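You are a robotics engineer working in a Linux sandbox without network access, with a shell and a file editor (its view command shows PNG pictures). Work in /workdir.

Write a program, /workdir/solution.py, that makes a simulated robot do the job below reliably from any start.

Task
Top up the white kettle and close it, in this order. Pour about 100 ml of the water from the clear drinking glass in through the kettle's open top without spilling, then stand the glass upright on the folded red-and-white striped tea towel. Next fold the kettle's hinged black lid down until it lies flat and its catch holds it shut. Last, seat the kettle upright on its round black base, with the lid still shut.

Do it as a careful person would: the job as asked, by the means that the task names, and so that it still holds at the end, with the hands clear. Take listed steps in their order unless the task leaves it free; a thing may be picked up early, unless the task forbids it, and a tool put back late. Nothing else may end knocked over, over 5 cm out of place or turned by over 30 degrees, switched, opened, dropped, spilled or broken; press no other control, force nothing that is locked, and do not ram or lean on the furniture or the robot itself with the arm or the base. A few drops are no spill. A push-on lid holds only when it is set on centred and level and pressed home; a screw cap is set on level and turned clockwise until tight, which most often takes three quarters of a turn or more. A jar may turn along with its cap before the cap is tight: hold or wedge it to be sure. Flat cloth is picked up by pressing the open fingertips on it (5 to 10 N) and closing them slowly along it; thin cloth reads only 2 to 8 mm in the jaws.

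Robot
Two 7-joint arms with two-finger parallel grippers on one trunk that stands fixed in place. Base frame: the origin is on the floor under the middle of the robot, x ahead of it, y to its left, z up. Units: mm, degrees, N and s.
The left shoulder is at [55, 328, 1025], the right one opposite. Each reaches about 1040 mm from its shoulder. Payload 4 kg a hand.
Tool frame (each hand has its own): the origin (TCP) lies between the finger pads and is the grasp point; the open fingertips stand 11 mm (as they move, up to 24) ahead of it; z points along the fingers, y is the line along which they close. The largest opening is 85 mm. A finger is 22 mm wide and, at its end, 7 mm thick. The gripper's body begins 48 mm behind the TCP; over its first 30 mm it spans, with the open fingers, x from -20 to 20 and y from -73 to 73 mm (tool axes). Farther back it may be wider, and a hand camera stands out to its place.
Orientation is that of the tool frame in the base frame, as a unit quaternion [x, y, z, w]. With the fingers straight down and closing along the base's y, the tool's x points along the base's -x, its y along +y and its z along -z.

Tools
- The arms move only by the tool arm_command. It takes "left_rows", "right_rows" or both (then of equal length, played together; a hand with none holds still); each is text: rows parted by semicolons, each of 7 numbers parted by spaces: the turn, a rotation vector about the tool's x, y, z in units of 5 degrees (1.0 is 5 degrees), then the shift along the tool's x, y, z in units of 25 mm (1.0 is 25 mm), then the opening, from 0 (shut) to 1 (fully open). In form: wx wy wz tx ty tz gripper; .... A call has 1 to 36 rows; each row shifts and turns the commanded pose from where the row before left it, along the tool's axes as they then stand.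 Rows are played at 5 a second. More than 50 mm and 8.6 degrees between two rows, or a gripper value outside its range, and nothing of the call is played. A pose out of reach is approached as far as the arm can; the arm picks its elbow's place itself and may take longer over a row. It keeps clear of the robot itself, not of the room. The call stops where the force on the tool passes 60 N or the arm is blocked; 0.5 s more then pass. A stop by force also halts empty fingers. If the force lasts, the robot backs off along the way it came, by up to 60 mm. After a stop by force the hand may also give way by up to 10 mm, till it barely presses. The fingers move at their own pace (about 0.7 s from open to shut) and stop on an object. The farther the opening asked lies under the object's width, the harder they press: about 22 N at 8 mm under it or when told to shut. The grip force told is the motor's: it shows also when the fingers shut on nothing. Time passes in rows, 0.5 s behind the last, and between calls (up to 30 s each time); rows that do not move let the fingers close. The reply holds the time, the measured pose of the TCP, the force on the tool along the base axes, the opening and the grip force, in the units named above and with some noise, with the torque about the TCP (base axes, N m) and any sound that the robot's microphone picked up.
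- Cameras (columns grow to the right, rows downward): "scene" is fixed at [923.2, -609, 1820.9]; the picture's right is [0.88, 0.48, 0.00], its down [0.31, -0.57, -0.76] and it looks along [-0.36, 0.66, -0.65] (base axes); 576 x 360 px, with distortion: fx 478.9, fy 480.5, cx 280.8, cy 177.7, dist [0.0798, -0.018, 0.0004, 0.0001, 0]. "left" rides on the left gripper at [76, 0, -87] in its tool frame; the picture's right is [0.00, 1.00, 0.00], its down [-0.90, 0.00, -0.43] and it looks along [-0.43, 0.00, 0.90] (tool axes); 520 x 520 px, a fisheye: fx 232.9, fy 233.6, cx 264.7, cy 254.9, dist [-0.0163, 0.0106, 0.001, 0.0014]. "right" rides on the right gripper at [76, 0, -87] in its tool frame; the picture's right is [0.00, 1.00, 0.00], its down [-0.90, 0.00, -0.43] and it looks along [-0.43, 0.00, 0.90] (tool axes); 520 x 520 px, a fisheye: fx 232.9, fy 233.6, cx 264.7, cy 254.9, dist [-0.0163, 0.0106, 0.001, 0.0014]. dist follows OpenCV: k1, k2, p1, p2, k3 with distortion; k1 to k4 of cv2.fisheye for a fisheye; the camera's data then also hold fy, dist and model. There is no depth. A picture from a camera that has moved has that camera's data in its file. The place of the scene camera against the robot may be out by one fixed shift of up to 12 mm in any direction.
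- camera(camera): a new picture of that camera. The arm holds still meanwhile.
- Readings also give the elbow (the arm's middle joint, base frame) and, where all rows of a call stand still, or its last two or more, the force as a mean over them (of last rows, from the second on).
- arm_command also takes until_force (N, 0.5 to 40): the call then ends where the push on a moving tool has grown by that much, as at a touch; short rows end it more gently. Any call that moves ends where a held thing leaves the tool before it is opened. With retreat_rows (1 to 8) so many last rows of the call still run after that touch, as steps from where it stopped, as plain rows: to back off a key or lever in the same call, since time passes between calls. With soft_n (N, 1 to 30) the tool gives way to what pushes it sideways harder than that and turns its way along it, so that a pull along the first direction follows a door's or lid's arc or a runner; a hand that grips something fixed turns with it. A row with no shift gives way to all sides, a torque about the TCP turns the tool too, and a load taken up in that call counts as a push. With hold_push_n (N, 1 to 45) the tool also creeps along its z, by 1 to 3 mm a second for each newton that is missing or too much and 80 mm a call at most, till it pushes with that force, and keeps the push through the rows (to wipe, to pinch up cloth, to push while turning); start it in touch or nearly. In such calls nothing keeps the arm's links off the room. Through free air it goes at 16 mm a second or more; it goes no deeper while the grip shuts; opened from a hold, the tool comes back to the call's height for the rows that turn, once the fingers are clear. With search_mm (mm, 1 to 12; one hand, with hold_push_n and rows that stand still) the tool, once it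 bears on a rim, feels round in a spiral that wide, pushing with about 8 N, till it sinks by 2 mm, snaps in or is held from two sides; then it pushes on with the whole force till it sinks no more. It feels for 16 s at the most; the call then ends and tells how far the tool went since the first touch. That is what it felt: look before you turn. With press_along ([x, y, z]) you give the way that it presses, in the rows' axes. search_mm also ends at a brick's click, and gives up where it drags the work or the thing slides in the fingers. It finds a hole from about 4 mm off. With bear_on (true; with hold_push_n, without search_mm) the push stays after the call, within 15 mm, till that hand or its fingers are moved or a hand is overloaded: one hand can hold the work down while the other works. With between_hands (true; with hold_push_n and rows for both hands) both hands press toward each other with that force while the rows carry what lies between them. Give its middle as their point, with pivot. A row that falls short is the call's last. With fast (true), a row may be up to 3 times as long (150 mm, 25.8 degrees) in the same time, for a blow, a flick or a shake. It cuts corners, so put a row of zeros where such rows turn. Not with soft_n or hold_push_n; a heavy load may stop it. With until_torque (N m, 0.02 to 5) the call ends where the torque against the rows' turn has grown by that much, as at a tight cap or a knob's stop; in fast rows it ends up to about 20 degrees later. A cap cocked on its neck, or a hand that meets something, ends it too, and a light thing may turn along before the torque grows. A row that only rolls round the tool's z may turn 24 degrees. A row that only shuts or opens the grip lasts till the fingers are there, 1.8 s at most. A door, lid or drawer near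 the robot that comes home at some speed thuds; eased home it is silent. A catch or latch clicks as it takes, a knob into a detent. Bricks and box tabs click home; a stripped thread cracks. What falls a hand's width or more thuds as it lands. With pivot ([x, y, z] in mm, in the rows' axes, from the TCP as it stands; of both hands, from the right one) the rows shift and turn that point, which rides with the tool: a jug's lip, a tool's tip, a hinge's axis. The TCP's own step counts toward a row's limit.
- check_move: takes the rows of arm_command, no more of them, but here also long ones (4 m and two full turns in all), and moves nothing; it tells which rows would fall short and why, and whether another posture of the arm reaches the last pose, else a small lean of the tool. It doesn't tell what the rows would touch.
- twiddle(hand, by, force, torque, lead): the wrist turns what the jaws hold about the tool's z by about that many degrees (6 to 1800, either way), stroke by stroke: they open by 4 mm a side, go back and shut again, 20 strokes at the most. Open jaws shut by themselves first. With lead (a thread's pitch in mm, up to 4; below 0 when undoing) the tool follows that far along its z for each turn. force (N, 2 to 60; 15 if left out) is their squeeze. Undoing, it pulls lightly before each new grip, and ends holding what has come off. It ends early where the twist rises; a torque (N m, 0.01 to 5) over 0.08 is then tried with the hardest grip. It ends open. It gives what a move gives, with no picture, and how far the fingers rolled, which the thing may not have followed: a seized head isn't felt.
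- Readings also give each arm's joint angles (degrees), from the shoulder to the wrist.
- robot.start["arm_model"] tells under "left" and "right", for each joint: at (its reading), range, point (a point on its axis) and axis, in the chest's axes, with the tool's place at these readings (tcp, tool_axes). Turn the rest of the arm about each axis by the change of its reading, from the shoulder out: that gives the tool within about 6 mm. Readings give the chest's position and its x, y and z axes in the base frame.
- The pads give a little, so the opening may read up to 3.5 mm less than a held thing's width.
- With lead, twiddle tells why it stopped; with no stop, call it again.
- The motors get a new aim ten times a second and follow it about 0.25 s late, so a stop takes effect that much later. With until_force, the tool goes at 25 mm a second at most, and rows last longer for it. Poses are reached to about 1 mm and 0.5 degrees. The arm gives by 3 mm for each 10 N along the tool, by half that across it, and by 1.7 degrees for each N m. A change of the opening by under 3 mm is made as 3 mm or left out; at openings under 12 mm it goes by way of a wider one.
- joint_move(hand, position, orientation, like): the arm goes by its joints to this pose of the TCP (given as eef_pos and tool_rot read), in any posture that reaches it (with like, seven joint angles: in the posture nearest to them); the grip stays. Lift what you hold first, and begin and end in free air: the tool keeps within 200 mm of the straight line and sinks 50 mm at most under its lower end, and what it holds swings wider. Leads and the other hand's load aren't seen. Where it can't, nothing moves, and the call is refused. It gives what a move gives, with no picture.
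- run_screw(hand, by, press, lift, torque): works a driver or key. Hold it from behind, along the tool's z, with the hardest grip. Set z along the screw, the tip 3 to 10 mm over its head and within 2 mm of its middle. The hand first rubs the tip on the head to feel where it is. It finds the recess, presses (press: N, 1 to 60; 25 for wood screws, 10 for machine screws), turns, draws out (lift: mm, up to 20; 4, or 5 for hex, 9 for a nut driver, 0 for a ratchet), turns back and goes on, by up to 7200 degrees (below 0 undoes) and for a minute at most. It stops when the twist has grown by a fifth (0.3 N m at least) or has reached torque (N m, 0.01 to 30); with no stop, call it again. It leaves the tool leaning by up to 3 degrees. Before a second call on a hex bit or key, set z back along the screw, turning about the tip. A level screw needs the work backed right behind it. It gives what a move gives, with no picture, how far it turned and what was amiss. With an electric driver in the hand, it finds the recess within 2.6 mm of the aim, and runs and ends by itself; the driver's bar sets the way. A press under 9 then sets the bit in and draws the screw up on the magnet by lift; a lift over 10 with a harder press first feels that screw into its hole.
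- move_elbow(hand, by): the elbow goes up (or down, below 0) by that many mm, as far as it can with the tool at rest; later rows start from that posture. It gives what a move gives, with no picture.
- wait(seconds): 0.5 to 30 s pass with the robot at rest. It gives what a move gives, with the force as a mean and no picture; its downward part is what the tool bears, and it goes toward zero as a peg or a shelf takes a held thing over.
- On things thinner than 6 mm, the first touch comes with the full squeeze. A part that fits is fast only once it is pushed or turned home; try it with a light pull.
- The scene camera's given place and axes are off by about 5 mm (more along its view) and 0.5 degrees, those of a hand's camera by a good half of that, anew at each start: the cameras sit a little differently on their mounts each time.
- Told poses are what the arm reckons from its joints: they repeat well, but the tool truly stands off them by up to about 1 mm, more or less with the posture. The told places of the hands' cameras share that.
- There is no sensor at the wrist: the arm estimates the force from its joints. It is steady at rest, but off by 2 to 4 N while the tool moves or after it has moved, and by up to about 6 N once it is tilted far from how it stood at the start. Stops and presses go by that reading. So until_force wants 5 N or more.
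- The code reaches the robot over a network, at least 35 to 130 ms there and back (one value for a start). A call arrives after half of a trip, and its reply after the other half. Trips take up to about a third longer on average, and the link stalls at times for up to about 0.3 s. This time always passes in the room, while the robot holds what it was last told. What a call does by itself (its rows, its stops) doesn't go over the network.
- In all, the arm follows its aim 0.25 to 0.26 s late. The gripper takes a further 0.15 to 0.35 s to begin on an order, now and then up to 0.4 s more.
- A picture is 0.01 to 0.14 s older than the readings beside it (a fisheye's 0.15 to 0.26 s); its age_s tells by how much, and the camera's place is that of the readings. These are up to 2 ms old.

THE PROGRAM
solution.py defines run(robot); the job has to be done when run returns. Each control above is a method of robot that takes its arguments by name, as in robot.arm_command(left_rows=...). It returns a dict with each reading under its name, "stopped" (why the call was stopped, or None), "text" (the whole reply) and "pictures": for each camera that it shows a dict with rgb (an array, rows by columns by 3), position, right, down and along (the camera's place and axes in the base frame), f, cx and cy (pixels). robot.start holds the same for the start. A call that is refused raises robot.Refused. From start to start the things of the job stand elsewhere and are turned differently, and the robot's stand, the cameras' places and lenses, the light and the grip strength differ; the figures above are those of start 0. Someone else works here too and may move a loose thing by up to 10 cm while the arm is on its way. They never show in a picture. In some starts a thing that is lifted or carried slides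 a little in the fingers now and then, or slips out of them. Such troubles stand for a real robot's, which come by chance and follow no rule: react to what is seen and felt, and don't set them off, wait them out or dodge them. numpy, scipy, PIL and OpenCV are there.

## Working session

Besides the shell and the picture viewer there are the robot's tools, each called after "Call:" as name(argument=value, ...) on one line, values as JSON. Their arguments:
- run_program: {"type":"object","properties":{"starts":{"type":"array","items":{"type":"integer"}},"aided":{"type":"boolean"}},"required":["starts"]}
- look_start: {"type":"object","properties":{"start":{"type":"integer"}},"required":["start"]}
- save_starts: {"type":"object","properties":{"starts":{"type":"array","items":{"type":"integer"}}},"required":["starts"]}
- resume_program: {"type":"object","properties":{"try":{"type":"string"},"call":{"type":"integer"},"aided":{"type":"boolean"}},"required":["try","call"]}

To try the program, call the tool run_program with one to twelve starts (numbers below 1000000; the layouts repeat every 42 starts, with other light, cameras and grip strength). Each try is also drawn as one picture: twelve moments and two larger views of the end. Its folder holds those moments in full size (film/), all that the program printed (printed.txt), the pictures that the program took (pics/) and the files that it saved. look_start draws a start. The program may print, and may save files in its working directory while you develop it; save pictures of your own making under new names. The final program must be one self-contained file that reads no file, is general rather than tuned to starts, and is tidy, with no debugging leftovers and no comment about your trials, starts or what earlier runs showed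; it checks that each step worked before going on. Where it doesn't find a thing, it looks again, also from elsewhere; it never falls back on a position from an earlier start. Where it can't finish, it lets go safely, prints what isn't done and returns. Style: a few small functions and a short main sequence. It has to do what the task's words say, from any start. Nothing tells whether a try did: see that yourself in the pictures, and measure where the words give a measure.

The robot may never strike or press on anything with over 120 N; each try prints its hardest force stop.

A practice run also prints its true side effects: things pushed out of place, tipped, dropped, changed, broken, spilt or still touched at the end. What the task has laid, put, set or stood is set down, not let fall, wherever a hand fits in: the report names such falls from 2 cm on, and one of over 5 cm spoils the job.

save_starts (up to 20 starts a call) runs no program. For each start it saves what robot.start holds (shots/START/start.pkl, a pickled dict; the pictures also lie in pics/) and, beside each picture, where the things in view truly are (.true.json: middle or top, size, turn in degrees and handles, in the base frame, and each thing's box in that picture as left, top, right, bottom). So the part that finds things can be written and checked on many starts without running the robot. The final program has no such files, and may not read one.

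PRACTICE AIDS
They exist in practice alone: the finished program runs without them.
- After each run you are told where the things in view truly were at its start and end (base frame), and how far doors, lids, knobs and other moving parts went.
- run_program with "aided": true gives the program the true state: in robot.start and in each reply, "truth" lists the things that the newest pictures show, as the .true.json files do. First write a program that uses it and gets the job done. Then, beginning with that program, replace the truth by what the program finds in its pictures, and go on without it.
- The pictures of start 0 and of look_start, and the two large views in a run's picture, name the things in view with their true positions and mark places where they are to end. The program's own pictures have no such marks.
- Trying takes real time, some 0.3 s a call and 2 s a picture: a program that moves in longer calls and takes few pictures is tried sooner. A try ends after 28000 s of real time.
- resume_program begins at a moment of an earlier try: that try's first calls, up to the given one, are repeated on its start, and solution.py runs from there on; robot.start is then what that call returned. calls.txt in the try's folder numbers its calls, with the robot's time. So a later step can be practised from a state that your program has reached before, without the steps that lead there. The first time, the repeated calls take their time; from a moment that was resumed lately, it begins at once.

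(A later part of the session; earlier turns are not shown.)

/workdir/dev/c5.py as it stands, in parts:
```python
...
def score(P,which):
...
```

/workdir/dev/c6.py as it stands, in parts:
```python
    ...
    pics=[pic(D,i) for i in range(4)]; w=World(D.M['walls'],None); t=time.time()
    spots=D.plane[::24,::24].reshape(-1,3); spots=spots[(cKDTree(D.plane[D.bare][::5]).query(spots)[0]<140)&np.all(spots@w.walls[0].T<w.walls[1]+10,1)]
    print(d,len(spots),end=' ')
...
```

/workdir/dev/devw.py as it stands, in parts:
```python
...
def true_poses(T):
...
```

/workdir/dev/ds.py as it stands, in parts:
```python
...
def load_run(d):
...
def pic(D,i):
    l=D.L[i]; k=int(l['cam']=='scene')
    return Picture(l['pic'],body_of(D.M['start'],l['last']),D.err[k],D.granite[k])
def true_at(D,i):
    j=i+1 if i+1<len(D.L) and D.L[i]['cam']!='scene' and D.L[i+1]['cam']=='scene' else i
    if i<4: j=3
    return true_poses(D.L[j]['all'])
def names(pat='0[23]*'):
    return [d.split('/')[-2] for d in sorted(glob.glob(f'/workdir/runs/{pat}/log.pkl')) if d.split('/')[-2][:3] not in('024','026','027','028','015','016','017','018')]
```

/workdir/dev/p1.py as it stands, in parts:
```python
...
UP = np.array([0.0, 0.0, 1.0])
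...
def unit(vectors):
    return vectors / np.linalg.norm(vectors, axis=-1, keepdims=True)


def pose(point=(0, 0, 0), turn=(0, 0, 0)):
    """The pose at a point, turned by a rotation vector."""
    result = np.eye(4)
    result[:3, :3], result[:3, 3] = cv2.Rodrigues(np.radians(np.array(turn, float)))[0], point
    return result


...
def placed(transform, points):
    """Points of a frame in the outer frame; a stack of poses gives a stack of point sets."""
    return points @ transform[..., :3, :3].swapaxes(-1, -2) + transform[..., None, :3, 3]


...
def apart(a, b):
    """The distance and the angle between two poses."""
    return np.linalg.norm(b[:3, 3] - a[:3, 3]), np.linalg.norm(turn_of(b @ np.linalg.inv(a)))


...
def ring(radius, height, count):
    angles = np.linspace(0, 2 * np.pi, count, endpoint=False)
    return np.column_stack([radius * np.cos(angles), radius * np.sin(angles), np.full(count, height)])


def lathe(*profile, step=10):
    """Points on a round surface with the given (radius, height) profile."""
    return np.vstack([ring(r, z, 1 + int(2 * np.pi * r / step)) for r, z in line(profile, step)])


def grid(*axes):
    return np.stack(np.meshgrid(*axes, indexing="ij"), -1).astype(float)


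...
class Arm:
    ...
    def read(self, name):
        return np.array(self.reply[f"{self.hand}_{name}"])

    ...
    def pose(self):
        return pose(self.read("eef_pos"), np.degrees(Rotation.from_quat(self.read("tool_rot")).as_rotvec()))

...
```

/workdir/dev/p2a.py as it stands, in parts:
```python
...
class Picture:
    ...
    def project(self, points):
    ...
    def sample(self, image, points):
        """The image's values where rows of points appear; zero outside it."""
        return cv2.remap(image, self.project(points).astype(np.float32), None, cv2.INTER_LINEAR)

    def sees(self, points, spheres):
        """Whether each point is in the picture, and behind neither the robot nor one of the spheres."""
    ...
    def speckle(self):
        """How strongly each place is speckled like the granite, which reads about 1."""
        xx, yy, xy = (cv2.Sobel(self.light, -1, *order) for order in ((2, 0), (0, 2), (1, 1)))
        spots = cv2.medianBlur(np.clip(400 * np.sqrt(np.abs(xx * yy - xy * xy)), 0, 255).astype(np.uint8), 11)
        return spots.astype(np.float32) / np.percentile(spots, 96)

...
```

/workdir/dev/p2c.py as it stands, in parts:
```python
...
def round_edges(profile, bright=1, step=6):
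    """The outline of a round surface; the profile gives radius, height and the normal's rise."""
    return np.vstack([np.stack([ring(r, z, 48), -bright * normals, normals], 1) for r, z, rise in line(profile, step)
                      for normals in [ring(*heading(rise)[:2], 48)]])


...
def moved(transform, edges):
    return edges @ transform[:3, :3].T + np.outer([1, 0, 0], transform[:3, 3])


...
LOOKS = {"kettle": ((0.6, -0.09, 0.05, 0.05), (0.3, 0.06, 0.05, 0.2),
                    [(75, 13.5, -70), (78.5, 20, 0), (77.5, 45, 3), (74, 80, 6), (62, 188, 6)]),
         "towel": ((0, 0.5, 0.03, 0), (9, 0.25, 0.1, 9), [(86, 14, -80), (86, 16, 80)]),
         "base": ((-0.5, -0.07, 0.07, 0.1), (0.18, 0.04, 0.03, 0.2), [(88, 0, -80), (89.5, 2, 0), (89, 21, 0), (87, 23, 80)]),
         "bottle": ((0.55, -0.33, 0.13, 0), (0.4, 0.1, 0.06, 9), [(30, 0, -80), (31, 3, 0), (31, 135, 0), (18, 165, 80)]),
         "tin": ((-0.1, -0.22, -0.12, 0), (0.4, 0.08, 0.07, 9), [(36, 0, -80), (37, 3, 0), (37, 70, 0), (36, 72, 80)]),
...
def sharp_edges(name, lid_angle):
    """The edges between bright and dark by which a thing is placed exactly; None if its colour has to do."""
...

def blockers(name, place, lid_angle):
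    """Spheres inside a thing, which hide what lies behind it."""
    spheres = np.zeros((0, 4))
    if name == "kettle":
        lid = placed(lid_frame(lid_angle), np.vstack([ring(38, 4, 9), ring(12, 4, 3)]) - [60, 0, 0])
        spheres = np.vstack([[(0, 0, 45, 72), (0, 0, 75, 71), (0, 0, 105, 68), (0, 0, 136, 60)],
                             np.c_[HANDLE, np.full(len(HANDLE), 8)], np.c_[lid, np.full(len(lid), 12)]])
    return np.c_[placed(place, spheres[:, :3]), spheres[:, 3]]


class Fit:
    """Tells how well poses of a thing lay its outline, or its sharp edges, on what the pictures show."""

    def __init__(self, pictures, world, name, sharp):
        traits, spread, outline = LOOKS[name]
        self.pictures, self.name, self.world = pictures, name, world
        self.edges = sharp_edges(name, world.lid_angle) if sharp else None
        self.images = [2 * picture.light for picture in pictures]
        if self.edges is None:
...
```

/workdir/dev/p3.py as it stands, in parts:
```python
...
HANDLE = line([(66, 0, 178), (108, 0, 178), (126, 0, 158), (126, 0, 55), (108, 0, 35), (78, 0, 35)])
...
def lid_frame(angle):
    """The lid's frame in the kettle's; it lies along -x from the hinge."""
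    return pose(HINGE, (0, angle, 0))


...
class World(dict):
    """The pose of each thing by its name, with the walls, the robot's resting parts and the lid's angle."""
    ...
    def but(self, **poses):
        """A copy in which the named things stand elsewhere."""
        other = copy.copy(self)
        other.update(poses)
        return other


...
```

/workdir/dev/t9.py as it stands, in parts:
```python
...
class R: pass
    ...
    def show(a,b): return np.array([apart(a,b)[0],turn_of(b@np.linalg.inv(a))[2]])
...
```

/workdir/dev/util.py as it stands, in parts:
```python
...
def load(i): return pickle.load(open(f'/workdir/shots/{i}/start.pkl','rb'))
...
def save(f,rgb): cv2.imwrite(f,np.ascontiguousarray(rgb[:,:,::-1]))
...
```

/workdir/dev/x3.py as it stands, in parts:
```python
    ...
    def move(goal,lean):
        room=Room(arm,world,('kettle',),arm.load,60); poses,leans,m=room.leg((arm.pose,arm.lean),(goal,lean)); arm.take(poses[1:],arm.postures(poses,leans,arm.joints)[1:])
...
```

```bash
cd /workdir/dev; cat > c7.py <<'E'
from ds import *
from scipy.ndimage import maximum_filter
CORE=dict(kettle=(lathe((50,25),(45,110),step=25),105),towel=(lathe((15,17),(75,17),step=15),125),base=(lathe((15,15),(65,15),step=18),115),bottle=(lathe((15,15),(15,140),step=15),55),tin=(lathe((22,10),(22,45),step=15),60),glass=(lathe((20,8),(22,50),step=12),65))
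def cands(pictures,world,name,spots,count):
    traits,spread,_=LOOKS[name]; core,around=CORE[name]; total=0
    spheres=np.vstack([np.zeros((0,4))]+[blockers(o,world[o],82) for o in world if o!=name])
    for p in pictures:
        like=cv2.blur(np.exp(-np.sum(((p.traits - traits) / spread) ** 2, 2) / 2), (3, 3))
        inside,outside=(p.sample(like,spots[:,None]+pts).mean(1) for pts in(core,ring(around,0,16)))
        seen=p.sees(spots[:,None]+core[::len(core)//4],spheres).mean(1)
        total=total+seen*(inside-WO*outside-0.1)
    found=[]
    for i in np.argsort(-total)[:3000]:
        if len(found)<count and all(np.linalg.norm(spots[i]-o[:3,3])>around*.8 for _,o in found): found.append((total[i],pose(spots[i])))
    return found
WO=float(sys.argv[3])
for d in names()[int(sys.argv[1])::int(sys.argv[2])]:
    D=load_run(d); W=true_at(D,0); F=true_poses(D.L[-1]['all']); W.update({k:F[k] for k in('bottle','tin') if k in F})
    pics=[pic(D,i) for i in range(4)]; w=World(D.M['walls'],None); t=time.time()
    spots=D.plane[::3,::3].reshape(-1,3); spots=spots[(cKDTree(D.plane[D.bare][::5]).query(spots)[0]<140)&np.all(spots@w.walls[0].T<w.walls[1]+10,1)]
    print(d,end=' ')
    for name in LOOKS:
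        c=cands(pics,w,name,spots,3)
        e=apart(c[0][1],W[name])[0] if name in W else -1
        print(name,'%.0f'%e+'!!!'*int(e>20),'(%.0f %.0f)'%(c[0][0]*10,c[1][0]*10),end=' | ')
        w[name]=W['kettle'] if name=='kettle' else c[0][1]
    print('%.0fs'%(time.time()-t),flush=True)
E
export OMP_NUM_THREADS=1 OPENBLAS_NUM_THREADS=1; python c7.py 0 2 0.7 > o1.txt 2>&1 & python c7.py 1 2 0.7 > o2.txt 2>&1; wait; cat o1.txt o2.txt | sort | grep -v '^02[123]'
```

```text
020_start0 kettle 18 (18 12) | towel 1 (17 3) | base 4 (20 2) | bottle 25!!! (9 6) | tin 40!!! (5 4) | glass 11 (19 10) | 2s
020_start1 kettle 20!!! (21 13) | towel 6 (16 3) | base 7 (30 3) | bottle 24!!! (3 1) | tin 13 (9 2) | glass 10 (20 10) | 2s
020_start2 kettle 565!!! (12 12) | towel 26!!! (11 3) | base 6 (18 4) | bottle -1 (15 6) | tin -1 (14 1) | glass 10 (19 6) | 3s
020_start3 kettle 17 (18 13) | towel 5 (18 2) | base 6 (28 3) | bottle 18 (9 4) | tin 29!!! (3 1) | glass 12 (18 8) | 2s
020_start4 kettle 17 (18 16) | towel 5 (16 2) | base 3 (29 3) | bottle 19 (6 3) | tin 12 (6 2) | glass 4 (15 6) | 2s
020_start5 kettle 21!!! (19 13) | towel 8 (14 2) | base 5 (30 3) | bottle 6 (8 5) | tin 30!!! (4 1) | glass 5 (22 10) | 2s
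020_start6 kettle 19 (15 13) | towel 5 (16 2) | base 14 (21 4) | bottle 8 (15 7) | tin 15 (11 2) | glass 9 (13 10) | 2s
020_start7 kettle 18 (12 10) | towel 2 (15 2) | base 2 (29 4) | bottle 8 (8 6) | tin 264!!! (0 0) | glass 11 (12 8) | 2s
020_start8 kettle 20 (21 13) | towel 14 (15 2) | base 8 (22 2) | bottle 11 (11 7) | tin 13 (1 1) | glass 9 (20 8) | 2s
020_start9 kettle 495!!! (12 12) | towel 16 (9 3) | base 3 (25 2) | bottle 14 (15 7) | tin 13 (14 1) | glass 13 (12 8) | 2s
025_start0 kettle 18 (18 12) | towel 9 (17 2) | base 4 (20 3) | bottle 25!!! (8 7) | tin 40!!! (5 4) | glass 11 (20 10) | 2s
025_start10 kettle 482!!! (17 15) | towel 8 (19 3) | base 4 (26 3) | bottle 13 (13 4) | tin 18 (5 0) | glass 4 (21 2) | 2s
025_start11 kettle 16 (19 11) | towel 12 (15 3) | base 6 (19 2) | bottle 19 (13 5) | tin 12 (7 1) | glass 12 (11 9) | 2s
025_start13 kettle 13 (16 15) | towel 9 (16 3) | base 5 (24 2) | bottle 27!!! (8 1) | tin 8 (16 1) | glass 14 (19 4) | 2s
025_start31 kettle 25!!! (24 16) | towel 8 (17 2) | base 6 (17 1) | bottle 11 (7 4) | tin 13 (3 1) | glass 10 (21 7) | 2s
025_start35 kettle 21!!! (19 16) | towel 14 (16 3) | base 12 (28 3) | bottle 22!!! (8 5) | tin 8 (4 1) | glass 4 (20 9) | 2s
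025_start6 kettle 19 (15 13) | towel 5 (16 2) | base 10 (21 4) | bottle 8 (15 8) | tin 15 (11 3) | glass 9 (12 9) | 3s
025_start8 kettle 20 (21 13) | towel 14 (15 2) | base 2 (22 2) | bottle 11 (11 7) | tin 13 (1 1) | glass 9 (21 8) | 2s
029_start42 kettle 22!!! (18 11) | towel 12 (14 1) | base 10 (20 3) | bottle 19 (12 8) | tin 21!!! (8 1) | glass 11 (18 9) | 3s
029_start47 kettle 19 (18 13) | towel 4 (13 4) | base 7 (27 3) | bottle 27!!! (8 6) | tin 11 (4 1) | glass 5 (21 8) | 2s
029_start50 kettle 22!!! (22 14) | towel 4 (17 2) | base 3 (24 1) | bottle 8 (12 7) | tin 19 (1 1) | glass 12 (18 7) | 3s
029_start53 kettle 21!!! (23 15) | towel 6 (15 2) | base 4 (24 3) | bottle 18 (11 5) | tin 8 (11 2) | glass 17 (13 8) | 2s
029_start55 kettle 22!!! (15 14) | towel 8 (16 3) | base 4 (20 1) | bottle 23!!! (9 5) | tin 10 (16 1) | glass 13 (17 4) | 2s
029_start66 kettle 18 (15 12) | towel 11 (11 2) | base 7 (26 3) | bottle 28!!! (8 5) | tin 49!!! (1 0) | glass 10 (22 9) | 2s
029_start73 kettle 21!!! (25 15) | towel 1 (17 2) | base 8 (26 2) | bottle 9 (7 3) | tin 17 (3 1) | glass 13 (22 9) | 2s
029_start77 kettle 19 (18 16) | towel 10 (15 3) | base 3 (17 1) | bottle 22!!! (9 6) | tin 8 (4 2) | glass 11 (19 8) | 2s
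030_start119 kettle 15 (18 16) | towel 8 (16 3) | base 5 (28 3) | bottle 19 (8 4) | tin 13 (7 2) | glass 13 (15 8) | 2s
030_start51 kettle 518!!! (10 10) | towel 14 (11 2) | base 9 (29 4) | bottle 10 (15 7) | tin 16 (12 0) | glass 14 (10 7) | 2s
030_start52 kettle 24!!! (19 14) | towel 14 (17 2) | base 13 (24 8) | bottle 24!!! (13 8) | tin 14 (10 1) | glass 9 (20 2) | 3s
030_start64 kettle 19 (20 14) | towel 7 (18 3) | base 5 (16 3) | bottle 7 (16 6) | tin 14 (6 1) | glass 3 (12 3) | 3s
030_start76 kettle 19 (20 15) | towel 8 (17 3) | base 17 (24 1) | bottle 12 (7 2) | tin 15 (17 2) | glass 7 (20 5) | 2s
030_start83 kettle 21!!! (17 14) | towel 6 (16 2) | base 18 (8 3) | bottle 10 (16 7) | tin 15 (14 4) | glass 8 (14 6) | 2s
030_start84 kettle 17 (17 11) | towel 18 (15 2) | base 10 (22 3) | bottle 9 (11 5) | tin 31!!! (4 2) | glass 15 (15 6) | 2s
030_start92 kettle 23!!! (20 13) | towel 3 (14 2) | base 11 (23 4) | bottle 13 (11 6) | tin 16 (5 3) | glass 4 (21 7) | 2s
```

```bash
cd /workdir/dev; python - <<'E'
s=open('p2c.py').read()
a=s.index('class Fit:')
s=s[:a]+'''def likeness(picture, name):
    """How much each place of the picture looks like the thing, from 0 to 1."""
    traits, spread, _ = LOOKS[name]
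    return cv2.blur(np.exp(-np.sum(((picture.traits - traits) / spread) ** 2, 2) / 2), (5, 5))


def candidates(pictures, world, name, spots, count):
    """The spots where the pictures best show the thing's colour with granite around it, and their scores."""
    radius, height = np.max(LOOKS[name][2], 0)[:2]
    core = np.vstack([ring(part * radius, min(height, 17 + (0.9 - part) * height), 9) for part in (0.3, 0.6, 0.8)])
    total = np.zeros(len(spots))
    for picture in pictures:
        seen = picture.sees(spots[:, None] + core, blockers(world, name))
        inside = picture.sample(likeness(picture, name), spots[:, None] + core)
        around = picture.sample(picture.speckle.clip(0, 0.7), spots[:, None] + ring(radius + 28, 0, 16)).mean(1)
        total += np.mean(seen * (inside * (0.3 + around[:, None]) - 0.15), 1)
    for _ in range(count):
        best = total.argmax()
        yield total[best], pose(spots[best])
        total[np.linalg.norm(spots - spots[best], axis=1) < radius] = -np.inf


def small_moves(axes, sizes):
    """All moves with these sizes in mm along the axes 0 to 2, and at 100 mm from the axes 3 to 5 about those."""
    moves = np.array(list(itertools.product(sizes, repeat=len(axes)))) @ np.eye(6)[list(axes)]
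    return np.array([pose(move[:3], 0.57 * move[3:]) for move in moves])


class Fit:
    """Tells how well poses of a thing lay its sharp edges, or its colour's outline, on what the pictures show."""

    def __init__(self, pictures, world, name, sharp):
        self.pictures, self.name, self.world = pictures, name, world
        self.edges = sharp_edges(name, world.lid_angle) if sharp else round_edges(LOOKS[name][2])
        self.images = [2 * picture.light if sharp else likeness(picture, name) for picture in pictures]

    def scores(self, start, moves, blur):
        """The contrast along the edges in view, for each of the small moves in the thing's own frame."""
        spheres = blockers(self.world.but(**{self.name: start}))
        points, _, normals = moved(start, self.edges).swapaxes(0, 1)
        total, self.count = np.zeros(len(moves)), 0
        for picture, image in zip(self.pictures, self.images):
            shown = np.abs(np.sum(unit(points - picture.eye) * normals, 1)) < 0.065
            shown[shown] = picture.sees(points[shown], spheres)
            if shown.any():
                pixel = np.linalg.norm(points[shown] - picture.eye, axis=1, keepdims=True) / picture.data["f"]
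                across = np.hypot(blur, pixel) * self.edges[shown, 1]
                bright, dark = (picture.sample(image, placed(start @ moves, self.edges[shown, 0] + side * across))
                                for side in (1, -1))
                total += np.sum(np.tanh(bright - dark) - BY_CHANCE, 1); self.count += shown.sum()
        return total

    def best(self, start, moves, blur):
        scores = self.scores(start, moves, blur)
        return scores.max(), start @ moves[scores.argmax()]

    def refine(self, start, axes, steps):
        """Climb to the best pose near the start, along or about the given axes; gives its score too."""
        for step in steps:
            moves = small_moves(axes, [0, step, -step])
            for _ in range(5):
                (score, start), last = self.best(start, moves, 0.7 * step), start
                if np.allclose(start, last):
                    break
        return score, start


BY_CHANCE = 0.08


def settle(pictures, world, name, start, near):
    """The best pose of a standing thing around a rough place, and its score."""
    if name == "kettle":
        fit, moves = Fit(pictures, world, name, True), small_moves((0, 1), np.arange(-24, 25, 8))
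        turns = sorted((fit.best(start @ pose(turn=yaw * UP), moves, 6) for yaw in range(0, 360, 8)), key=lambda x: -x[0])
        return max((fit.refine(place, (0, 1, 5), [4, 2, 1, 0.5]) for _, place in turns[:4]), key=lambda x: x[0])
    if name == "base" or name == "glass" and near:
        fit = Fit(pictures, world, name, True)
        step = 4 if name == "base" else 1.5
        return fit.refine(fit.best(start, small_moves((0, 1), np.arange(-24, 25, step)), 0.7 * step)[1], (0, 1), [step/2, 0.5])
    return (0, start) if name == "towel" else Fit(pictures, world, name, False).refine(start, (0, 1), [10, 4])
'''
a=s.index('def blockers'); b=s.index('def likeness')
s=s[:a]+'''def blockers(world, looked_for=None):
    """Spheres inside the kettle, which hide what lies behind it."""
    if "kettle" not in world or looked_for == "kettle":
        return np.zeros((0, 4))
    lid = placed(lid_frame(world.lid_angle), np.vstack([ring(38, 4, 9), ring(12, 4, 3)]) - [60, 0, 0])
    spheres = np.vstack([[(0, 0, 45, 72), (0, 0, 75, 71), (0, 0, 105, 68), (0, 0, 136, 60)],
                         np.c_[HANDLE[::2], np.full(len(HANDLE[::2]), 8)], np.c_[lid, np.full(len(lid), 12)]])
    return np.c_[placed(world["kettle"], spheres[:, :3]), spheres[:, 3]]


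'''+s[b:]
open('p2c.py','w').write(s)
E
cat > c8.py <<'E'
from ds import *
for d in [n for n in names() if n[:3] not in('021','022','023')][int(sys.argv[1])::int(sys.argv[2])]:
    D=load_run(d); W=true_at(D,0); F=true_poses(D.L[-1]['all']); W.update({k:F[k] for k in('bottle','tin') if k in F})
    pics=[pic(D,i) for i in range(4)]; w=World(D.M['walls'],None); t=time.time()
    spots=D.plane[::4,::4].reshape(-1,3); spots=spots[(cKDTree(D.plane[D.bare][::5]).query(spots)[0]<140)&np.all(spots@w.walls[0].T<w.walls[1]+10,1)]
    print(d,end=' ')
    for name in LOOKS:
        c=[(s,P,*settle(pics,w,name,P,False)) for s,P in candidates(pics,w,name,spots,3)]
        c.sort(key=lambda x:-x[2]-50*x[0])
        e0=apart(c[0][1],W[name])[0] if name in W else -1; e,a=apart(c[0][3],W[name]) if name in W else (-1,0)
        print(name[:2],'%.0f>%.1f'%(e0,e)+('/%.1f'%a if name=='kettle' else '')+'!!!'*int(e>15),'(%.0f+%.0f %.0f+%.0f)'%(c[0][0]*50,c[0][2],c[1][0]*50,c[1][2]),end=' | ')
        w[name]=c[0][3]
    print('%.0fs'%(time.time()-t),flush=True)
E
export OMP_NUM_THREADS=1 OPENBLAS_NUM_THREADS=1; python c8.py 0 2 > o1.txt 2>&1 & python c8.py 1 2 > o2.txt 2>&1; wait; cat o1.txt o2.txt | sort
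```

```text
020_start0 ke 11>1.8/0.0 (51+756 41+-11) | to 28>27.9!!! (89+0 31+0) | ba 4>1.7 (74+73 10+-4) | bo 12>2.2 (25+58 42+-12) | ti 20>3.2 (20+25 3+25) | gl 17>2.3 (90+50 43+50) | 5s
020_start1 ke 17>2.6/1.3 (69+733 44+-18) | to 12>12.5 (96+0 33+0) | ba 4>0.6 (121+99 24+-11) | bo 9>4.0 (6+20 0+-27) | ti 24>1.5 (31+27 16+-8) | gl 10>2.4 (82+78 25+78) | 5s
020_start2 ke 431>481.2/18.0!!! (56+20 54+18) | to 18>18.0!!! (60+0 21+0) | ba 14>1.7 (59+76 -1+8) | bo -1>-1.0 (58+62 50+62) | ti -1>-1.0 (52+51 17+51) | gl 1>3.1 (91+70 37+70) | 5s
020_start3 ke 16>1.0/0.9 (70+882 51+-4) | to 13>13.3 (90+0 37+0) | ba 5>1.3 (105+92 18+6) | bo 32>1.3 (31+39 26+39) | ti 33>3.4 (9+10 0+0) | gl 5>2.7 (76+55 18+55) | 5s
020_start4 ke 22>0.6/0.3 (69+890 68+-18) | to 14>13.8 (95+0 37+0) | ba 2>1.8 (113+100 13+4) | bo 28>6.5 (26+47 19+47) | ti 28>10.2 (14+9 9+9) | gl 7>5.9 (56+13 24+13) | 5s
020_start5 ke 29>1.8/1.0 (70+892 55+52) | to 5>5.1 (75+0 31+0) | ba 3>1.1 (117+80 18+2) | bo 19>2.2 (33+44 24+44) | ti 37>58.5!!! (10+-7 0+0) | gl 7>1.3 (95+149 31+149) | 5s
020_start6 ke 366>343.8/140.8!!! (55+50 49+-2) | to 7>6.9 (81+0 29+0) | ba 23>0.8 (70+110 15+9) | bo 30>9.7 (52+48 36+48) | ti 27>3.0 (33+37 12+37) | gl 7>26.2!!! (46+9 13+12) | 5s
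020_start7 ke 24>1.0/0.6 (42+1106 41+-32) | to 13>12.7 (87+0 33+0) | ba 2>1.3 (120+99 14+4) | bo 45>3.3 (27+138 16+138) | ti 209>201.5!!! (0+0 0+0) | gl 8>2.9 (53+29 10+29) | 5s
020_start8 ke 37>1.7/62.2 (76+532 47+-50) | to 21>20.7!!! (82+0 28+0) | ba 8>1.2 (84+110 9+-0) | bo 18>2.1 (14+38 11+38) | ti 243>242.5!!! (0+0 -0+-3) | gl 4>3.7 (88+111 24+111) | 5s
020_start9 ke 401>357.1/64.3!!! (56+4 48+-31) | to 9>8.8 (55+0 23+0) | ba 1>1.0 (99+118 14+6) | bo 31>1.5 (53+73 43+73) | ti 30>3.2 (47+40 19+40) | gl 5>4.8 (51+19 17+19) | 5s
025_start0 ke 31>1.4/0.0 (53+767 42+-10) | to 28>27.9!!! (90+0 31+0) | ba 4>1.7 (74+71 9+-4) | bo 12>3.1 (24+57 42+-12) | ti 20>1.2 (19+25 2+25) | gl 8>2.3 (91+51 29+51) | 5s
025_start10 ke 502>487.4/58.4!!! (69+-14 70+-59) | to 8>8.3 (102+0 39+0) | ba 4>1.2 (100+76 9+-4) | bo 18>2.0 (53+65 43+65) | ti 36>3.6 (1+4 0+0) | gl 6>3.5 (93+139 31+139) | 5s
025_start11 ke 19>1.9/0.1 (62+883 54+44) | to 9>9.2 (80+0 35+0) | ba 6>1.3 (74+76 9+12) | bo 7>1.6 (34+51 28+51) | ti 27>5.5 (19+11 3+11) | gl 22>2.1 (57+20 41+20) | 5s
025_start13 ke 12>3.5/0.3 (68+804 68+-21) | to 11>11.4 (91+0 35+0) | ba 7>2.3 (95+85 10+4) | bo 30>2.0 (30+30 3+30) | ti 18>10.5 (63+29 17+29) | gl 9>6.4 (78+48 24+48) | 5s
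025_start31 ke 16>2.2/0.0 (94+688 62+30) | to 10>9.6 (95+0 43+0) | ba 9>0.6 (60+93 2+9) | bo 17>3.3 (27+50 15+50) | ti 46>56.6!!! (4+3 1+1) | gl 4>1.6 (95+60 32+60) | 5s
025_start35 ke 28>2.1/0.7 (73+954 48+35) | to 22>21.7!!! (76+0 26+0) | ba 1>2.7 (110+109 16+12) | bo 15>1.5 (31+46 25+46) | ti 16>2.7 (2+5 12+-6) | gl 3>7.2 (82+41 25+41) | 5s
025_start6 ke 366>346.7/141.1!!! (56+52 50+22) | to 9>8.9 (81+0 34+0) | ba 22>1.0 (70+110 15+9) | bo 30>9.7 (51+47 37+47) | ti 27>3.0 (33+39 14+39) | gl 7>26.2!!! (46+13 12+9) | 5s
025_start8 ke 37>1.2/62.4 (76+560 43+-53) | to 21>20.7!!! (83+0 27+0) | ba 4>1.1 (83+110 13+-5) | bo 51>3.5 (15+40 14+40) | ti 243>242.5!!! (0+0 -0+-4) | gl 4>3.7 (91+123 25+123) | 6s
029_start42 ke 12>1.6/0.3 (54+758 38+26) | to 23>23.1!!! (77+0 24+0) | ba 9>2.2 (69+72 7+-3) | bo 33>2.8 (53+50 32+50) | ti 31>2.0 (28+25 11+25) | gl 12>0.7 (72+37 17+37) | 5s
029_start47 ke 26>0.5/1.0 (73+926 53+-22) | to 12>12.2 (66+0 35+0) | ba 7>2.5 (110+89 13+1) | bo 30>0.5 (31+39 25+39) | ti 33>35.0!!! (12+-0 2+-0) | gl 3>1.9 (90+145 25+145) | 6s
029_start50 ke 15>0.9/0.1 (75+674 48+-52) | to 21>20.6!!! (91+0 36+0) | ba 8>0.7 (86+92 12+-5) | bo 51>1.8 (40+47 30+47) | ti 240>240.1!!! (0+0 0+0) | gl 4>3.5 (83+84 29+84) | 5s
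029_start53 ke 18>2.5/0.2 (80+731 59+27) | to 10>10.5 (72+0 33+0) | ba 7>3.1 (93+90 9+6) | bo 18>5.7 (27+45 20+45) | ti 26>27.4!!! (30+3 9+22) | gl 25>4.4 (59+28 41+28) | 6s
029_start55 ke 26>4.5/0.0 (63+860 63+-24) | to 10>9.6 (95+0 34+0) | ba 6>3.1 (81+96 8+-1) | bo 28>4.4 (30+33 16+33) | ti 15>11.0 (62+27 20+26) | gl 7>6.0 (79+54 19+54) | 5s
029_start66 ke 34>1.0/0.6 (47+1054 47+1) | to 8>8.1 (61+0 38+0) | ba 6>12.0 (103+62 14+11) | bo 10>9.0 (19+27 38+-7) | ti 214>201.7!!! (0+0 0+0) | gl 6>1.0 (89+151 19+151) | 6s
029_start73 ke 21>0.9/0.3 (88+761 62+35) | to 8>7.8 (90+0 32+0) | ba 4>2.1 (102+82 20+19) | bo 21>3.8 (32+48 19+48) | ti 41>57.6!!! (5+1 2+1) | gl 2>2.0 (92+77 28+77) | 5s
029_start77 ke 31>2.6/0.4 (68+918 53+27) | to 11>11.1 (75+0 27+0) | ba 3>0.2 (63+101 3+4) | bo 22>4.8 (38+43 31+43) | ti 43>57.4!!! (11+-8 0+0) | gl 10>0.4 (80+41 31+41) | 6s
030_start119 ke 27>1.7/0.4 (71+890 54+67) | to 13>13.1 (81+0 31+0) | ba 6>3.0 (108+102 11+18) | bo 18>2.8 (24+49 23+49) | ti 25>5.5 (16+9 6+-0) | gl 7>5.5 (64+29 31+29) | 5s
030_start51 ke 404>406.8/82.0!!! (52+-1 42+7) | to 28>28.4!!! (69+0 21+0) | ba 8>2.3 (118+106 23+7) | bo 34>2.7 (56+65 51+65) | ti 27>2.3 (46+59 21+59) | gl 14>8.6 (39+20 11+20) | 6s
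030_start52 ke 41>2.0/165.0 (65+485 62+-34) | to 13>13.1 (92+0 40+0) | ba 12>3.8 (86+95 17+4) | bo 21>1.1 (37+71 32+71) | ti 16>2.2 (5+50 33+7) | gl 12>5.8 (83+80 22+80) | 5s
030_start64 ke 35>2.3/0.1 (50+881 46+17) | to 8>7.6 (86+0 35+0) | ba 5>3.0 (62+71 6+8) | bo 20>2.7 (59+71 45+71) | ti 16>3.8 (12+28 0+-12) | gl 8>3.7 (53+75 18+-31) | 5s
030_start76 ke 35>3.7/57.0 (73+486 59+-8) | to 10>10.0 (101+0 37+0) | ba 5>2.4 (88+99 11+-4) | bo 22>3.6 (20+23 9+23) | ti 26>7.6 (49+32 19+32) | gl 6>2.3 (90+89 26+89) | 6s
030_start83 ke 36>3.4/0.7 (61+1225 50+-19) | to 8>8.2 (84+0 33+0) | ba 10>8.8 (30+56 10+2) | bo 38>5.2 (55+108 49+108) | ti 18>5.9 (58+55 29+55) | gl 7>2.4 (48+74 13+74) | 6s
030_start84 ke 15>2.0/0.3 (47+744 34+-35) | to 32>31.6!!! (80+0 28+0) | ba 3>1.6 (83+56 13+0) | bo 9>3.7 (39+55 26+55) | ti 14>0.9 (15+20 0+0) | gl 5>5.8 (62+32 17+32) | 5s
030_start92 ke 13>1.0/0.4 (70+891 42+-5) | to 13>12.6 (77+0 23+0) | ba 5>0.5 (87+106 10+11) | bo 31>2.5 (38+54 26+54) | ti 15>2.9 (16+7 1+7) | gl 4>1.6 (90+136 20+136) | 5s
```

```bash
cd /workdir/dev; cp p2c.py p2c_region.py; python - <<'E'
s=open('p2c.py').read()
a=s.index('def candidates'); b=s.index('def small_moves')
s=s[:a]+s[b:]
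s+='''

def candidates(pictures, world, name, tiles, count):
    """The places on the tiles, 60 mm squares, where the outline of the thing's colour shows best."""
    fit, moves = Fit(pictures, world, name, False), small_moves((0, 1), np.arange(-25, 26, 10))
    blur, found = LOOKS[name][2][1][0] * BL, []
    for score, place in sorted((fit.best(pose(tile), moves, blur) for tile in tiles), key=lambda x: -x[0]):
        if len(found) < count and all(apart(place, other)[0] > 3 * blur for _, other in found):
            found.append((score, place))
    return found
BL=0.27
'''
s=s.replace('[(86, 14, -80), (86, 16, 80)]','[(88, 14, -80), (88, 16, 80)]')
open('p2c.py','w').write(s)
s=open('c8.py').read()
s=s.replace('D.plane[::4,::4]','D.plane[::24,::24]').replace('-x[2]-50*x[0]','-x[2]-x[0]').replace('*50','')
open('c8.py','w').write(s)
E
export OMP_NUM_THREADS=1 OPENBLAS_NUM_THREADS=1; python c8.py 0 2 > o1.txt 2>&1 & python c8.py 1 2 > o2.txt 2>&1; wait; cat o1.txt o2.txt | sort | grep -v '^025_start[068] '
```

```text
020_start0 ke 6>1.7/0.0 (187+756 39+68) | to 8>7.8 (94+0 21+0) | ba 6>1.2 (116+73 28+2) | bo 4>3.4 (121+56 16+2) | ti 5>2.3 (47+26 11+-10) | gl 11>5.2 (128+51 42+51) | 6s
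020_start1 ke 12>2.9/1.3 (189+732 45+58) | to 9>8.9 (103+0 18+0) | ba 4>0.6 (187+99 26+10) | bo 2>2.6 (47+20 24+20) | ti 3>2.8 (57+26 12+-8) | gl 3>1.7 (198+82 55+19) | 6s
020_start2 ke 16>2.4/0.0 (60+932 76+19) | to 5>5.3 (87+0 4+0) | ba 17>1.7 (111+76 19+8) | bo -1>-1.0 (150+63 6+63) | ti -1>-1.0 (115+53 0+0) | gl 7>1.7 (142+67 22+4) | 7s
020_start3 ke 11>0.9/0.9 (198+881 50+58) | to 3>2.5 (94+0 5+0) | ba 7>1.3 (167+92 25+7) | bo 5>2.1 (91+40 -9+-2) | ti 18>0.9 (21+10 -2+-6) | gl 8>2.0 (126+52 41+52) | 6s
020_start4 ke 9>0.7/0.3 (186+889 96+59) | to 7>6.9 (91+0 21+0) | ba 5>1.8 (180+100 19+16) | bo 25>3.5 (44+47 -2+-16) | ti 11>11.3 (33+9 1+9) | gl 11>23.1!!! (61+15 28+15) | 6s
020_start5 ke 13>2.0/1.0 (188+893 52+37) | to 5>4.8 (83+0 21+0) | ba 7>1.1 (171+80 23+14) | bo 7>3.3 (90+44 6+44) | ti 2>2.1 (20+-2 5+-5) | gl 5>2.1 (260+143 42+13) | 6s
020_start6 ke 10>1.0/0.9 (203+924 53+39) | to 4>3.7 (85+0 9+0) | ba 7>0.8 (129+114 36+13) | bo 10>10.2 (132+62 12+-9) | ti 2>1.7 (87+42 9+42) | gl 20>25.6!!! (51+9 40+13) | 6s
020_start7 ke 8>1.3/0.3 (168+1108 43+59) | to 4>4.0 (78+0 6+0) | ba 8>1.3 (188+99 26+8) | bo 36>4.5 (21+126 -11+126) | ti 10>4.0 (11+-14 -7+-13) | gl 4>1.5 (77+28 56+14) | 6s
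020_start8 ke 10>1.4/0.4 (229+748 56+2) | to 9>8.7 (96+0 17+0) | ba 3>1.4 (148+112 13+19) | bo 10>1.4 (102+52 13+6) | ti 60>59.6!!! (14+-1 7+-1) | gl 5>5.3 (247+102 108+102) | 6s
020_start9 ke 14>0.8/0.3 (138+929 47+101) | to 6>5.9 (68+0 18+0) | ba 6>1.0 (172+118 22+8) | bo 5>0.9 (165+73 6+73) | ti 5>2.5 (104+56 36+56) | gl 11>5.8 (68+25 35+12) | 6s
025_start10 ke 14>1.1/0.1 (194+842 53+130) | to 3>2.8 (105+0 25+0) | ba 6>1.2 (159+77 34+14) | bo 3>3.5 (156+64 15+-5) | ti 9>2.8 (23+6 0+0) | gl 4>3.8 (279+140 22+140) | 6s
025_start11 ke 5>1.9/0.1 (196+880 51+93) | to 6>6.4 (88+0 17+0) | ba 10>1.3 (123+76 16+5) | bo 4>2.2 (101+49 10+-9) | ti 11>6.8 (41+11 13+-6) | gl 7>4.8 (80+20 47+20) | 7s
025_start13 ke 9>3.9/0.3 (143+804 47+45) | to 5>5.3 (93+0 17+0) | ba 5>2.3 (158+85 13+8) | bo 7>3.3 (67+31 -7+-7) | ti 12>11.7 (74+28 42+3) | gl 7>9.3 (118+48 14+0) | 6s
025_start31 ke 10>2.0/0.0 (211+688 61+92) | to 3>2.5 (108+0 15+0) | ba 13>0.2 (105+93 32+24) | bo 10>4.7 (98+51 19+51) | ti 24>20.1!!! (11+1 8+3) | gl 4>1.3 (156+63 35+63) | 6s
025_start35 ke 11>2.2/0.7 (210+954 63+23) | to 15>14.9 (108+0 13+0) | ba 6>2.7 (169+109 16+3) | bo 2>2.3 (101+45 14+45) | ti 3>5.8 (24+4 8+4) | gl 7>8.5 (106+40 49+40) | 6s
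029_start42 ke 9>1.6/0.3 (189+758 93+59) | to 16>16.0!!! (92+0 25+0) | ba 8>2.2 (122+72 25+6) | bo 5>1.7 (119+53 20+-3) | ti 7>3.4 (55+24 11+-5) | gl 6>2.0 (103+35 36+10) | 6s
029_start47 ke 12>0.5/1.0 (205+923 63+20) | to 4>3.7 (77+0 7+0) | ba 9>2.5 (192+89 22+12) | bo 5>1.4 (92+40 -3+0) | ti 3>2.7 (26+14 7+14) | gl 7>3.3 (263+144 48+144) | 6s
029_start50 ke 10>1.0/0.1 (223+674 124+18) | to 8>8.4 (99+0 14+0) | ba 3>0.7 (136+92 8+9) | bo 5>1.5 (111+47 17+-1) | ti 10>1.0 (3+-6 -2+-6) | gl 5>3.2 (184+78 26+5) | 6s
029_start53 ke 14>2.3/0.1 (203+731 76+27) | to 9>9.0 (91+0 13+0) | ba 11>3.1 (156+90 31+13) | bo 7>6.4 (102+46 29+46) | ti 6>7.5 (50+23 19+3) | gl 9>3.6 (77+27 29+11) | 6s
029_start55 ke 10>4.3/0.0 (148+860 49+15) | to 4>4.4 (97+0 19+0) | ba 11>3.1 (139+96 14+16) | bo 8>4.5 (88+34 6+34) | ti 10>11.3 (68+26 39+3) | gl 5>4.6 (119+58 21+5) | 6s
029_start66 ke 14>1.2/0.6 (234+1054 93+64) | to 15>15.5!!! (65+0 14+0) | ba 8>12.0 (176+62 21+17) | bo 7>13.1 (61+24 9+24) | ti 9>1.0 (10+2 1+2) | gl 1>1.2 (303+150 91+150) | 7s
029_start73 ke 16>0.8/0.3 (215+760 62+137) | to 9>8.6 (104+0 22+0) | ba 7>2.1 (165+82 41+23) | bo 5>0.6 (116+50 28+50) | ti 6>6.2 (11+2 6+1) | gl 8>3.1 (157+78 33+7) | 6s
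029_start77 ke 11>2.7/0.4 (191+919 57+36) | to 12>12.5 (89+0 18+0) | ba 5>0.2 (102+101 22+4) | bo 3>3.5 (98+42 2+42) | ti 5>0.6 (18+1 9+1) | gl 7>1.6 (120+40 33+8) | 7s
030_start119 ke 11>1.8/0.4 (176+891 49+67) | to 12>12.0 (101+0 20+0) | ba 7>3.0 (176+102 27+10) | bo 4>1.5 (88+49 17+49) | ti 12>6.5 (29+9 14+-1) | gl 10>6.3 (85+28 39+11) | 6s
030_start51 ke 11>2.5/0.0 (127+1022 53+224) | to 13>13.3 (73+0 16+0) | ba 9>2.3 (174+106 21+10) | bo 9>3.5 (143+65 5+65) | ti 3>3.2 (95+56 25+56) | gl 10>5.4 (74+24 30+24) | 7s
030_start52 ke 4>2.1/0.7 (181+902 202+204) | to 11>11.2 (101+0 23+0) | ba 8>4.4 (150+106 55+9) | bo 6>0.3 (146+71 11+-1) | ti 1>0.8 (75+51 50+10) | gl 9>6.9 (186+80 14+80) | 7s
030_start64 ke 13>2.4/0.1 (235+881 62+40) | to 4>4.4 (98+0 18+0) | ba 5>3.0 (109+71 30+7) | bo 2>3.8 (161+70 -5+70) | ti 6>4.5 (55+28 29+28) | gl 2>5.0 (178+73 24+-3) | 7s
030_start76 ke 10>3.7/0.7 (145+829 103+65) | to 3>2.9 (104+0 16+0) | ba 16>2.4 (150+108 31+16) | bo 8>1.1 (60+27 24+27) | ti 8>7.2 (70+47 62+9) | gl 4>5.0 (174+85 17+2) | 6s
030_start83 ke 7>3.7/0.7 (155+1223 126+194) | to 4>4.4 (98+0 5+0) | ba 7>8.8 (66+56 18+14) | bo 1>5.2 (229+110 11+110) | ti 2>4.6 (119+57 39+57) | gl 2>2.3 (139+72 32+72) | 7s
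030_start84 ke 9>1.8/0.3 (172+745 45+11) | to 11>10.8 (94+0 16+0) | ba 8>1.6 (134+56 20+6) | bo 6>3.3 (137+57 5+57) | ti 8>2.3 (53+19 0+0) | gl 10>7.0 (89+31 28+4) | 6s
030_start92 ke 8>1.1/0.4 (204+891 90+-6) | to 17>16.7!!! (80+0 8+0) | ba 3>0.5 (150+106 20+9) | bo 6>1.6 (124+55 10+-6) | ti 8>2.9 (40+8 6+-4) | gl 7>2.9 (252+133 78+133) | 6s
```

```bash
cd /workdir/dev; cat > c9.py <<'E'
from ds import *
rng=np.random.default_rng(0); out=[]
for d in names('0[23][059]*')[8:][int(sys.argv[1])::int(sys.argv[2])]:
    D=load_run(d); w=World(D.M['walls'],None)
    for i,l in enumerate(D.L[:-1]):
        name=l.get('name')
        if l['cam']=='scene' or not name or (l['load'] and l['load'][0]==name): continue
        W=true_at(D,i); T=D.L[i+1]['all']; w.update(W); w.lid_angle=T['kettle lid']['now']
        if name=='kettle' and (T['kettle']['tilt'] or T['kettle']['foot_top_z'][0]>912): continue
        if name=='base' and np.linalg.norm((W['kettle']-W['base'])[:2,3])<100: continue
        pics=[pic(D,i),pic(D,i+1)]; true=W[name]; known=pose(true[:3,3]+rng.normal(0,4,3)*[1,1,0]); t=time.time()
        s,P=settle(pics,w,name,known,True); e,a=apart(P,true)
        tiles=known[:3,3]+grid(*[np.arange(-120,121,60)]*2,[0]).reshape(-1,3)
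        C=[(c,Q,*settle(pics,w,name,Q,True)) for c,Q in candidates(pics,w,name,tiles,3)]
        near=[c for c in C if apart(c[3],true)[0]<(25 if name=='towel' else 8)]; far=[c for c in C if apart(c[3],true)[0]>25]
        per=[]
        for p in pics:
            f=Fit([p],w,name,name!='towel'); per+=[f.scores(P,np.eye(4)[None],0.5 if name!='towel' else 23)[0],f.count]
        out.append(dict(d=d,i=i,name=name,where=[x for x in l['where'] if x not in('approach','locate')],e=e,a=a,dv=(P-true)[:2,3],s=s,per=per,near=max([(c[0],c[2],apart(c[3],true)[0]) for c in near],default=(0,0,0)),far=(max([c[0] for c in far],default=0),max([c[2] for c in far],default=0)),t=time.time()-t,lid=w.lid_angle))
pickle.dump(out,open(f'loc{sys.argv[1]}.pkl','wb'))
E
cat > c9s.py <<'E'
import pickle,numpy as np
np.set_printoptions(precision=1,suppress=True,linewidth=200)
O=pickle.load(open('loc0.pkl','rb'))+pickle.load(open('loc1.pkl','rb')); G={}
for o in O: G.setdefault((o['name'],*o['where']),[]).append(o)
pc=lambda v:np.percentile(v,[0,10,50,90,100])
for k,v in sorted(G.items()):
    print(k,len(v),'err',pc([o['e'] if k[0]!='towel' else o['near'][2] for o in v])[2:],'yaw',pc([o['a'] for o in v])[2:]*(k[0]=='kettle'),'t %.1f'%np.mean([o['t'] for o in v]))
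    print('     s',pc([o['s'] for o in v]).round(),'hand',pc([o['per'][0] for o in v])[:3].round(),pc([o['per'][1] for o in v])[:3].round(),'scene',pc([o['per'][2] for o in v])[:3].round(),pc([o['per'][3] for o in v])[:3].round())
    print('     rival',pc([o['far'][1] for o in v])[2:].round(),'coarse true',pc([o['near'][0] for o in v])[:3].round(),'rival',pc([o['far'][0] for o in v])[2:].round(),'missed',sum(o['near'][0]==0 for o in v))
    bad=[(o['d'],o['i'],round(o['e']),round(o['a']*(k[0]=='kettle'))) for o in v if k[0]!='towel' and (o['e']>4.5 or k[0]=='kettle' and o['a']>2.5)]
    if bad: print('     BAD',bad[:8])
E
export OMP_NUM_THREADS=1 OPENBLAS_NUM_THREADS=1; python c9.py 0 2 > o1.txt 2>&1 & python c9.py 1 2 > o2.txt 2>&1; wait; cat o1.txt o2.txt; python c9s.py
```

```text
('base', 'seat_kettle') 3 err [3.1 3.5 3.6] yaw [0. 0. 0.] t 0.1
     s [28. 30. 35. 64. 71.] hand [0. 2. 8.] [40. 41. 45.] scene [28. 28. 28.] [53. 60. 89.]
     rival [13. 14. 14.] coarse true [14. 19. 37.] rival [ 3. 10. 11.] missed 0
('base', 'seat_kettle', 'inspect') 23 err [ 1.2  2.6 12.8] yaw [0. 0. 0.] t 0.1
     s [24. 34. 50. 66. 81.] hand [ 5. 12. 21.] [60. 78. 86.] scene [13. 18. 25.] [70. 75. 83.]
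     rival [ 5. 13. 15.] coarse true [ 0. 68. 88.] rival [ 7. 11. 16.] missed 1
     BAD [('029_start66', 25, 13, 0)]
('glass', 'stand_glass') 23 err [ 2.7  5.5 12.4] yaw [0. 0. 0.] t 0.3
     s [ 3.  6. 29. 56. 67.] hand [10. 12. 33.] [175. 192. 200.] scene [-7. -7. -1.] [112. 140. 154.]
     rival [2. 8. 9.] coarse true [0. 0. 0.] rival [0. 4. 5.] missed 23
     BAD [('025_start11', 17, 12, 0), ('030_start52', 17, 6, 0), ('030_start84', 17, 5, 0), ('025_start10', 17, 6, 0), ('025_start13', 17, 5, 0), ('029_start47', 17, 5, 0)]
('glass', 'take_glass') 24 err [ 3.2 16.7 22.3] yaw [0. 0. 0.] t 0.3
     s [-7.  3. 20. 37. 38.] hand [ 1. 10. 23.] [205. 212. 216.] scene [-18.  -9.  -4.] [ 28. 109. 138.]
     rival [ 1. 18. 37.] coarse true [ 0.  2. 45.] rival [ 8. 21. 27.] missed 3
     BAD [('025_start11', 6, 5, 0), ('025_start31', 6, 6, 0), ('029_start55', 6, 6, 0), ('025_start13', 6, 22, 0), ('029_start47', 6, 7, 0), ('029_start66', 6, 10, 0), ('029_start77', 6, 15, 0), ('030_start83', 10, 18, 0)]
('glass', 'take_glass', 'inspect') 26 err [ 1.2  4.1 21.3] yaw [0. 0. 0.] t 0.3
     s [-7. -1. 17. 33. 46.] hand [-11.   1.  17.] [135. 138. 142.] scene [-8. -5.  0.] [ 20.  47. 122.]
     rival [-2.  3.  5.] coarse true [ 0. 38. 79.] rival [14. 29. 71.] missed 2
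     BAD [('020_start8', 8, 18, 0), ('029_start50', 4, 21, 0), ('030_start119', 4, 6, 0)]
('kettle', 'pour') 26 err [2.6 4.5 5.9] yaw [ 0.6  1.2 48.2] t 1.9
     s [159. 188. 233. 345. 599.] hand [-18.  19.  36.] [227. 336. 352.] scene [125. 155. 195.] [300. 351. 401.]
     rival [ 45.  96. 342.] coarse true [33. 51. 65.] rival [20. 34. 45.] missed 0
     BAD [('029_start55', 9, 6, 0), ('029_start55', 11, 5, 0), ('030_start83', 13, 6, 48)]
('kettle', 'seat_kettle') 21 err [2.1 3.1 4.4] yaw [0.6 2.  2.3] t 1.9
     s [196. 221. 286. 339. 904.] hand [ 7. 29. 72.] [280. 283. 356.] scene [156. 169. 225.] [315. 361. 428.]
     rival [ 83. 138. 334.] coarse true [34. 40. 65.] rival [ 22.  40. 140.] missed 0
('kettle', 'seat_kettle', 'inspect') 23 err [2.  3.  4.4] yaw [  0.4   1.1 168.3] t 2.0
     s [ 232.  269.  358.  473. 1030.] hand [ 85.  89. 149.] [306. 332. 369.] scene [152. 164. 209.] [305. 363. 442.]
     rival [ 57. 114. 354.] coarse true [63. 78. 97.] rival [ 29.  44. 148.] missed 0
     BAD [('025_start0', 31, 1, 134), ('025_start31', 23, 3, 168)]
('kettle', 'shut_lid') 23 err [1.7 3.2 4.3] yaw [0.3 0.8 2. ] t 2.0
     s [ 214.  272.  366.  453. 1004.] hand [ 24.  75. 125.] [218. 269. 316.] scene [141. 182. 225.] [339. 382. 417.]
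     rival [ 84. 163. 200.] coarse true [ 0.  9. 59.] rival [24. 73. 91.] missed 2
('kettle', 'shut_lid', 'best_side', 'arrange_kettle') 80 err [1.4 3.5 6.1] yaw [  0.4   1.9 155.3] t 2.0
     s [ 179.  273.  378.  479. 1100.] hand [ 55.  77. 169.] [235. 308. 682.] scene [ 89. 156. 198.] [244. 342. 414.]
     rival [ 78. 171. 225.] coarse true [31. 43. 72.] rival [23. 50. 84.] missed 0
     BAD [('029_start50', 43, 1, 20), ('029_start50', 45, 4, 155), ('029_start50', 47, 5, 3), ('029_start55', 23, 5, 1), ('030_start119', 19, 6, 3), ('030_start92', 23, 1, 114), ('030_start92', 29, 0, 27)]
('kettle', 'take_glass', 'arrange_kettle') 12 err [2.7 3.7 3.8] yaw [0.6 1.1 1.3] t 2.0
     s [241. 279. 351. 632. 815.] hand [70. 80. 95.] [258. 269. 340.] scene [159. 193. 246.] [343. 372. 426.]
     rival [ 65. 165. 207.] coarse true [69. 75. 86.] rival [25. 42. 48.] missed 0
('kettle', 'turn_kettle') 8 err [0.9 1.2 1.2] yaw [0.3 0.6 1. ] t 1.9
     s [371. 379. 429. 498. 498.] hand [186. 200. 217.] [702. 704. 726.] scene [172. 189. 220.] [386. 393. 421.]
     rival [165. 184. 202.] coarse true [81. 82. 88.] rival [44. 50. 54.] missed 0
('towel', 'stand_glass') 23 err [12.5 22.7 24.4] yaw [0. 0. 0.] t 0.1
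     s [0. 0. 0. 0. 0.] hand [-4. -3. -1.] [36. 41. 43.] scene [11. 19. 27.] [27. 52. 65.]
     rival [0. 0. 0.] coarse true [ 0.  0. 24.] rival [ 8. 37. 38.] missed 5
```

```bash
cd /workdir/dev; cat > c10.py <<'E'
from ds import *
ims=[]
for d,i in [('020_start8',8),('029_start50',4),('030_start119',4),('025_start13',4),('025_start13',6),('029_start66',6),('029_start77',6),('030_start83',10),('025_start11',17),('030_start52',17),('025_start6',4),('029_start47',6)]:
    D=load_run(d); W=true_at(D,i); p=pic(D,i)
    uv=p.project(placed(W['glass'],ring(38.4,91,24))); c0=p.project(placed(W['glass'],np.array([[0,0,60.]])))[0]; s=300/np.ptp(uv,axis=0).max()
    A=np.array([[s,0,240-s*c0[0]],[0,s,240-s*c0[1]]]); im=cv2.warpAffine(np.clip(255*(p.data['rgb']/255.)**0.8,0,255).astype(np.uint8),A,(480,480),flags=cv2.INTER_CUBIC)
    for u in uv@A[:,:2].T+A[:,2]: cv2.circle(im,tuple(np.round(u*16).astype(int)),16,(255,0,0),-1,cv2.LINE_AA,4)
    cv2.putText(im,'%s %d x%.1f'%(d,i,s),(2,14),0,0.5,(255,255,0),1); ims.append(im)
util.save('v.png',util.grid(ims,4))
E
python c10.py
```

```text
(no output)
```

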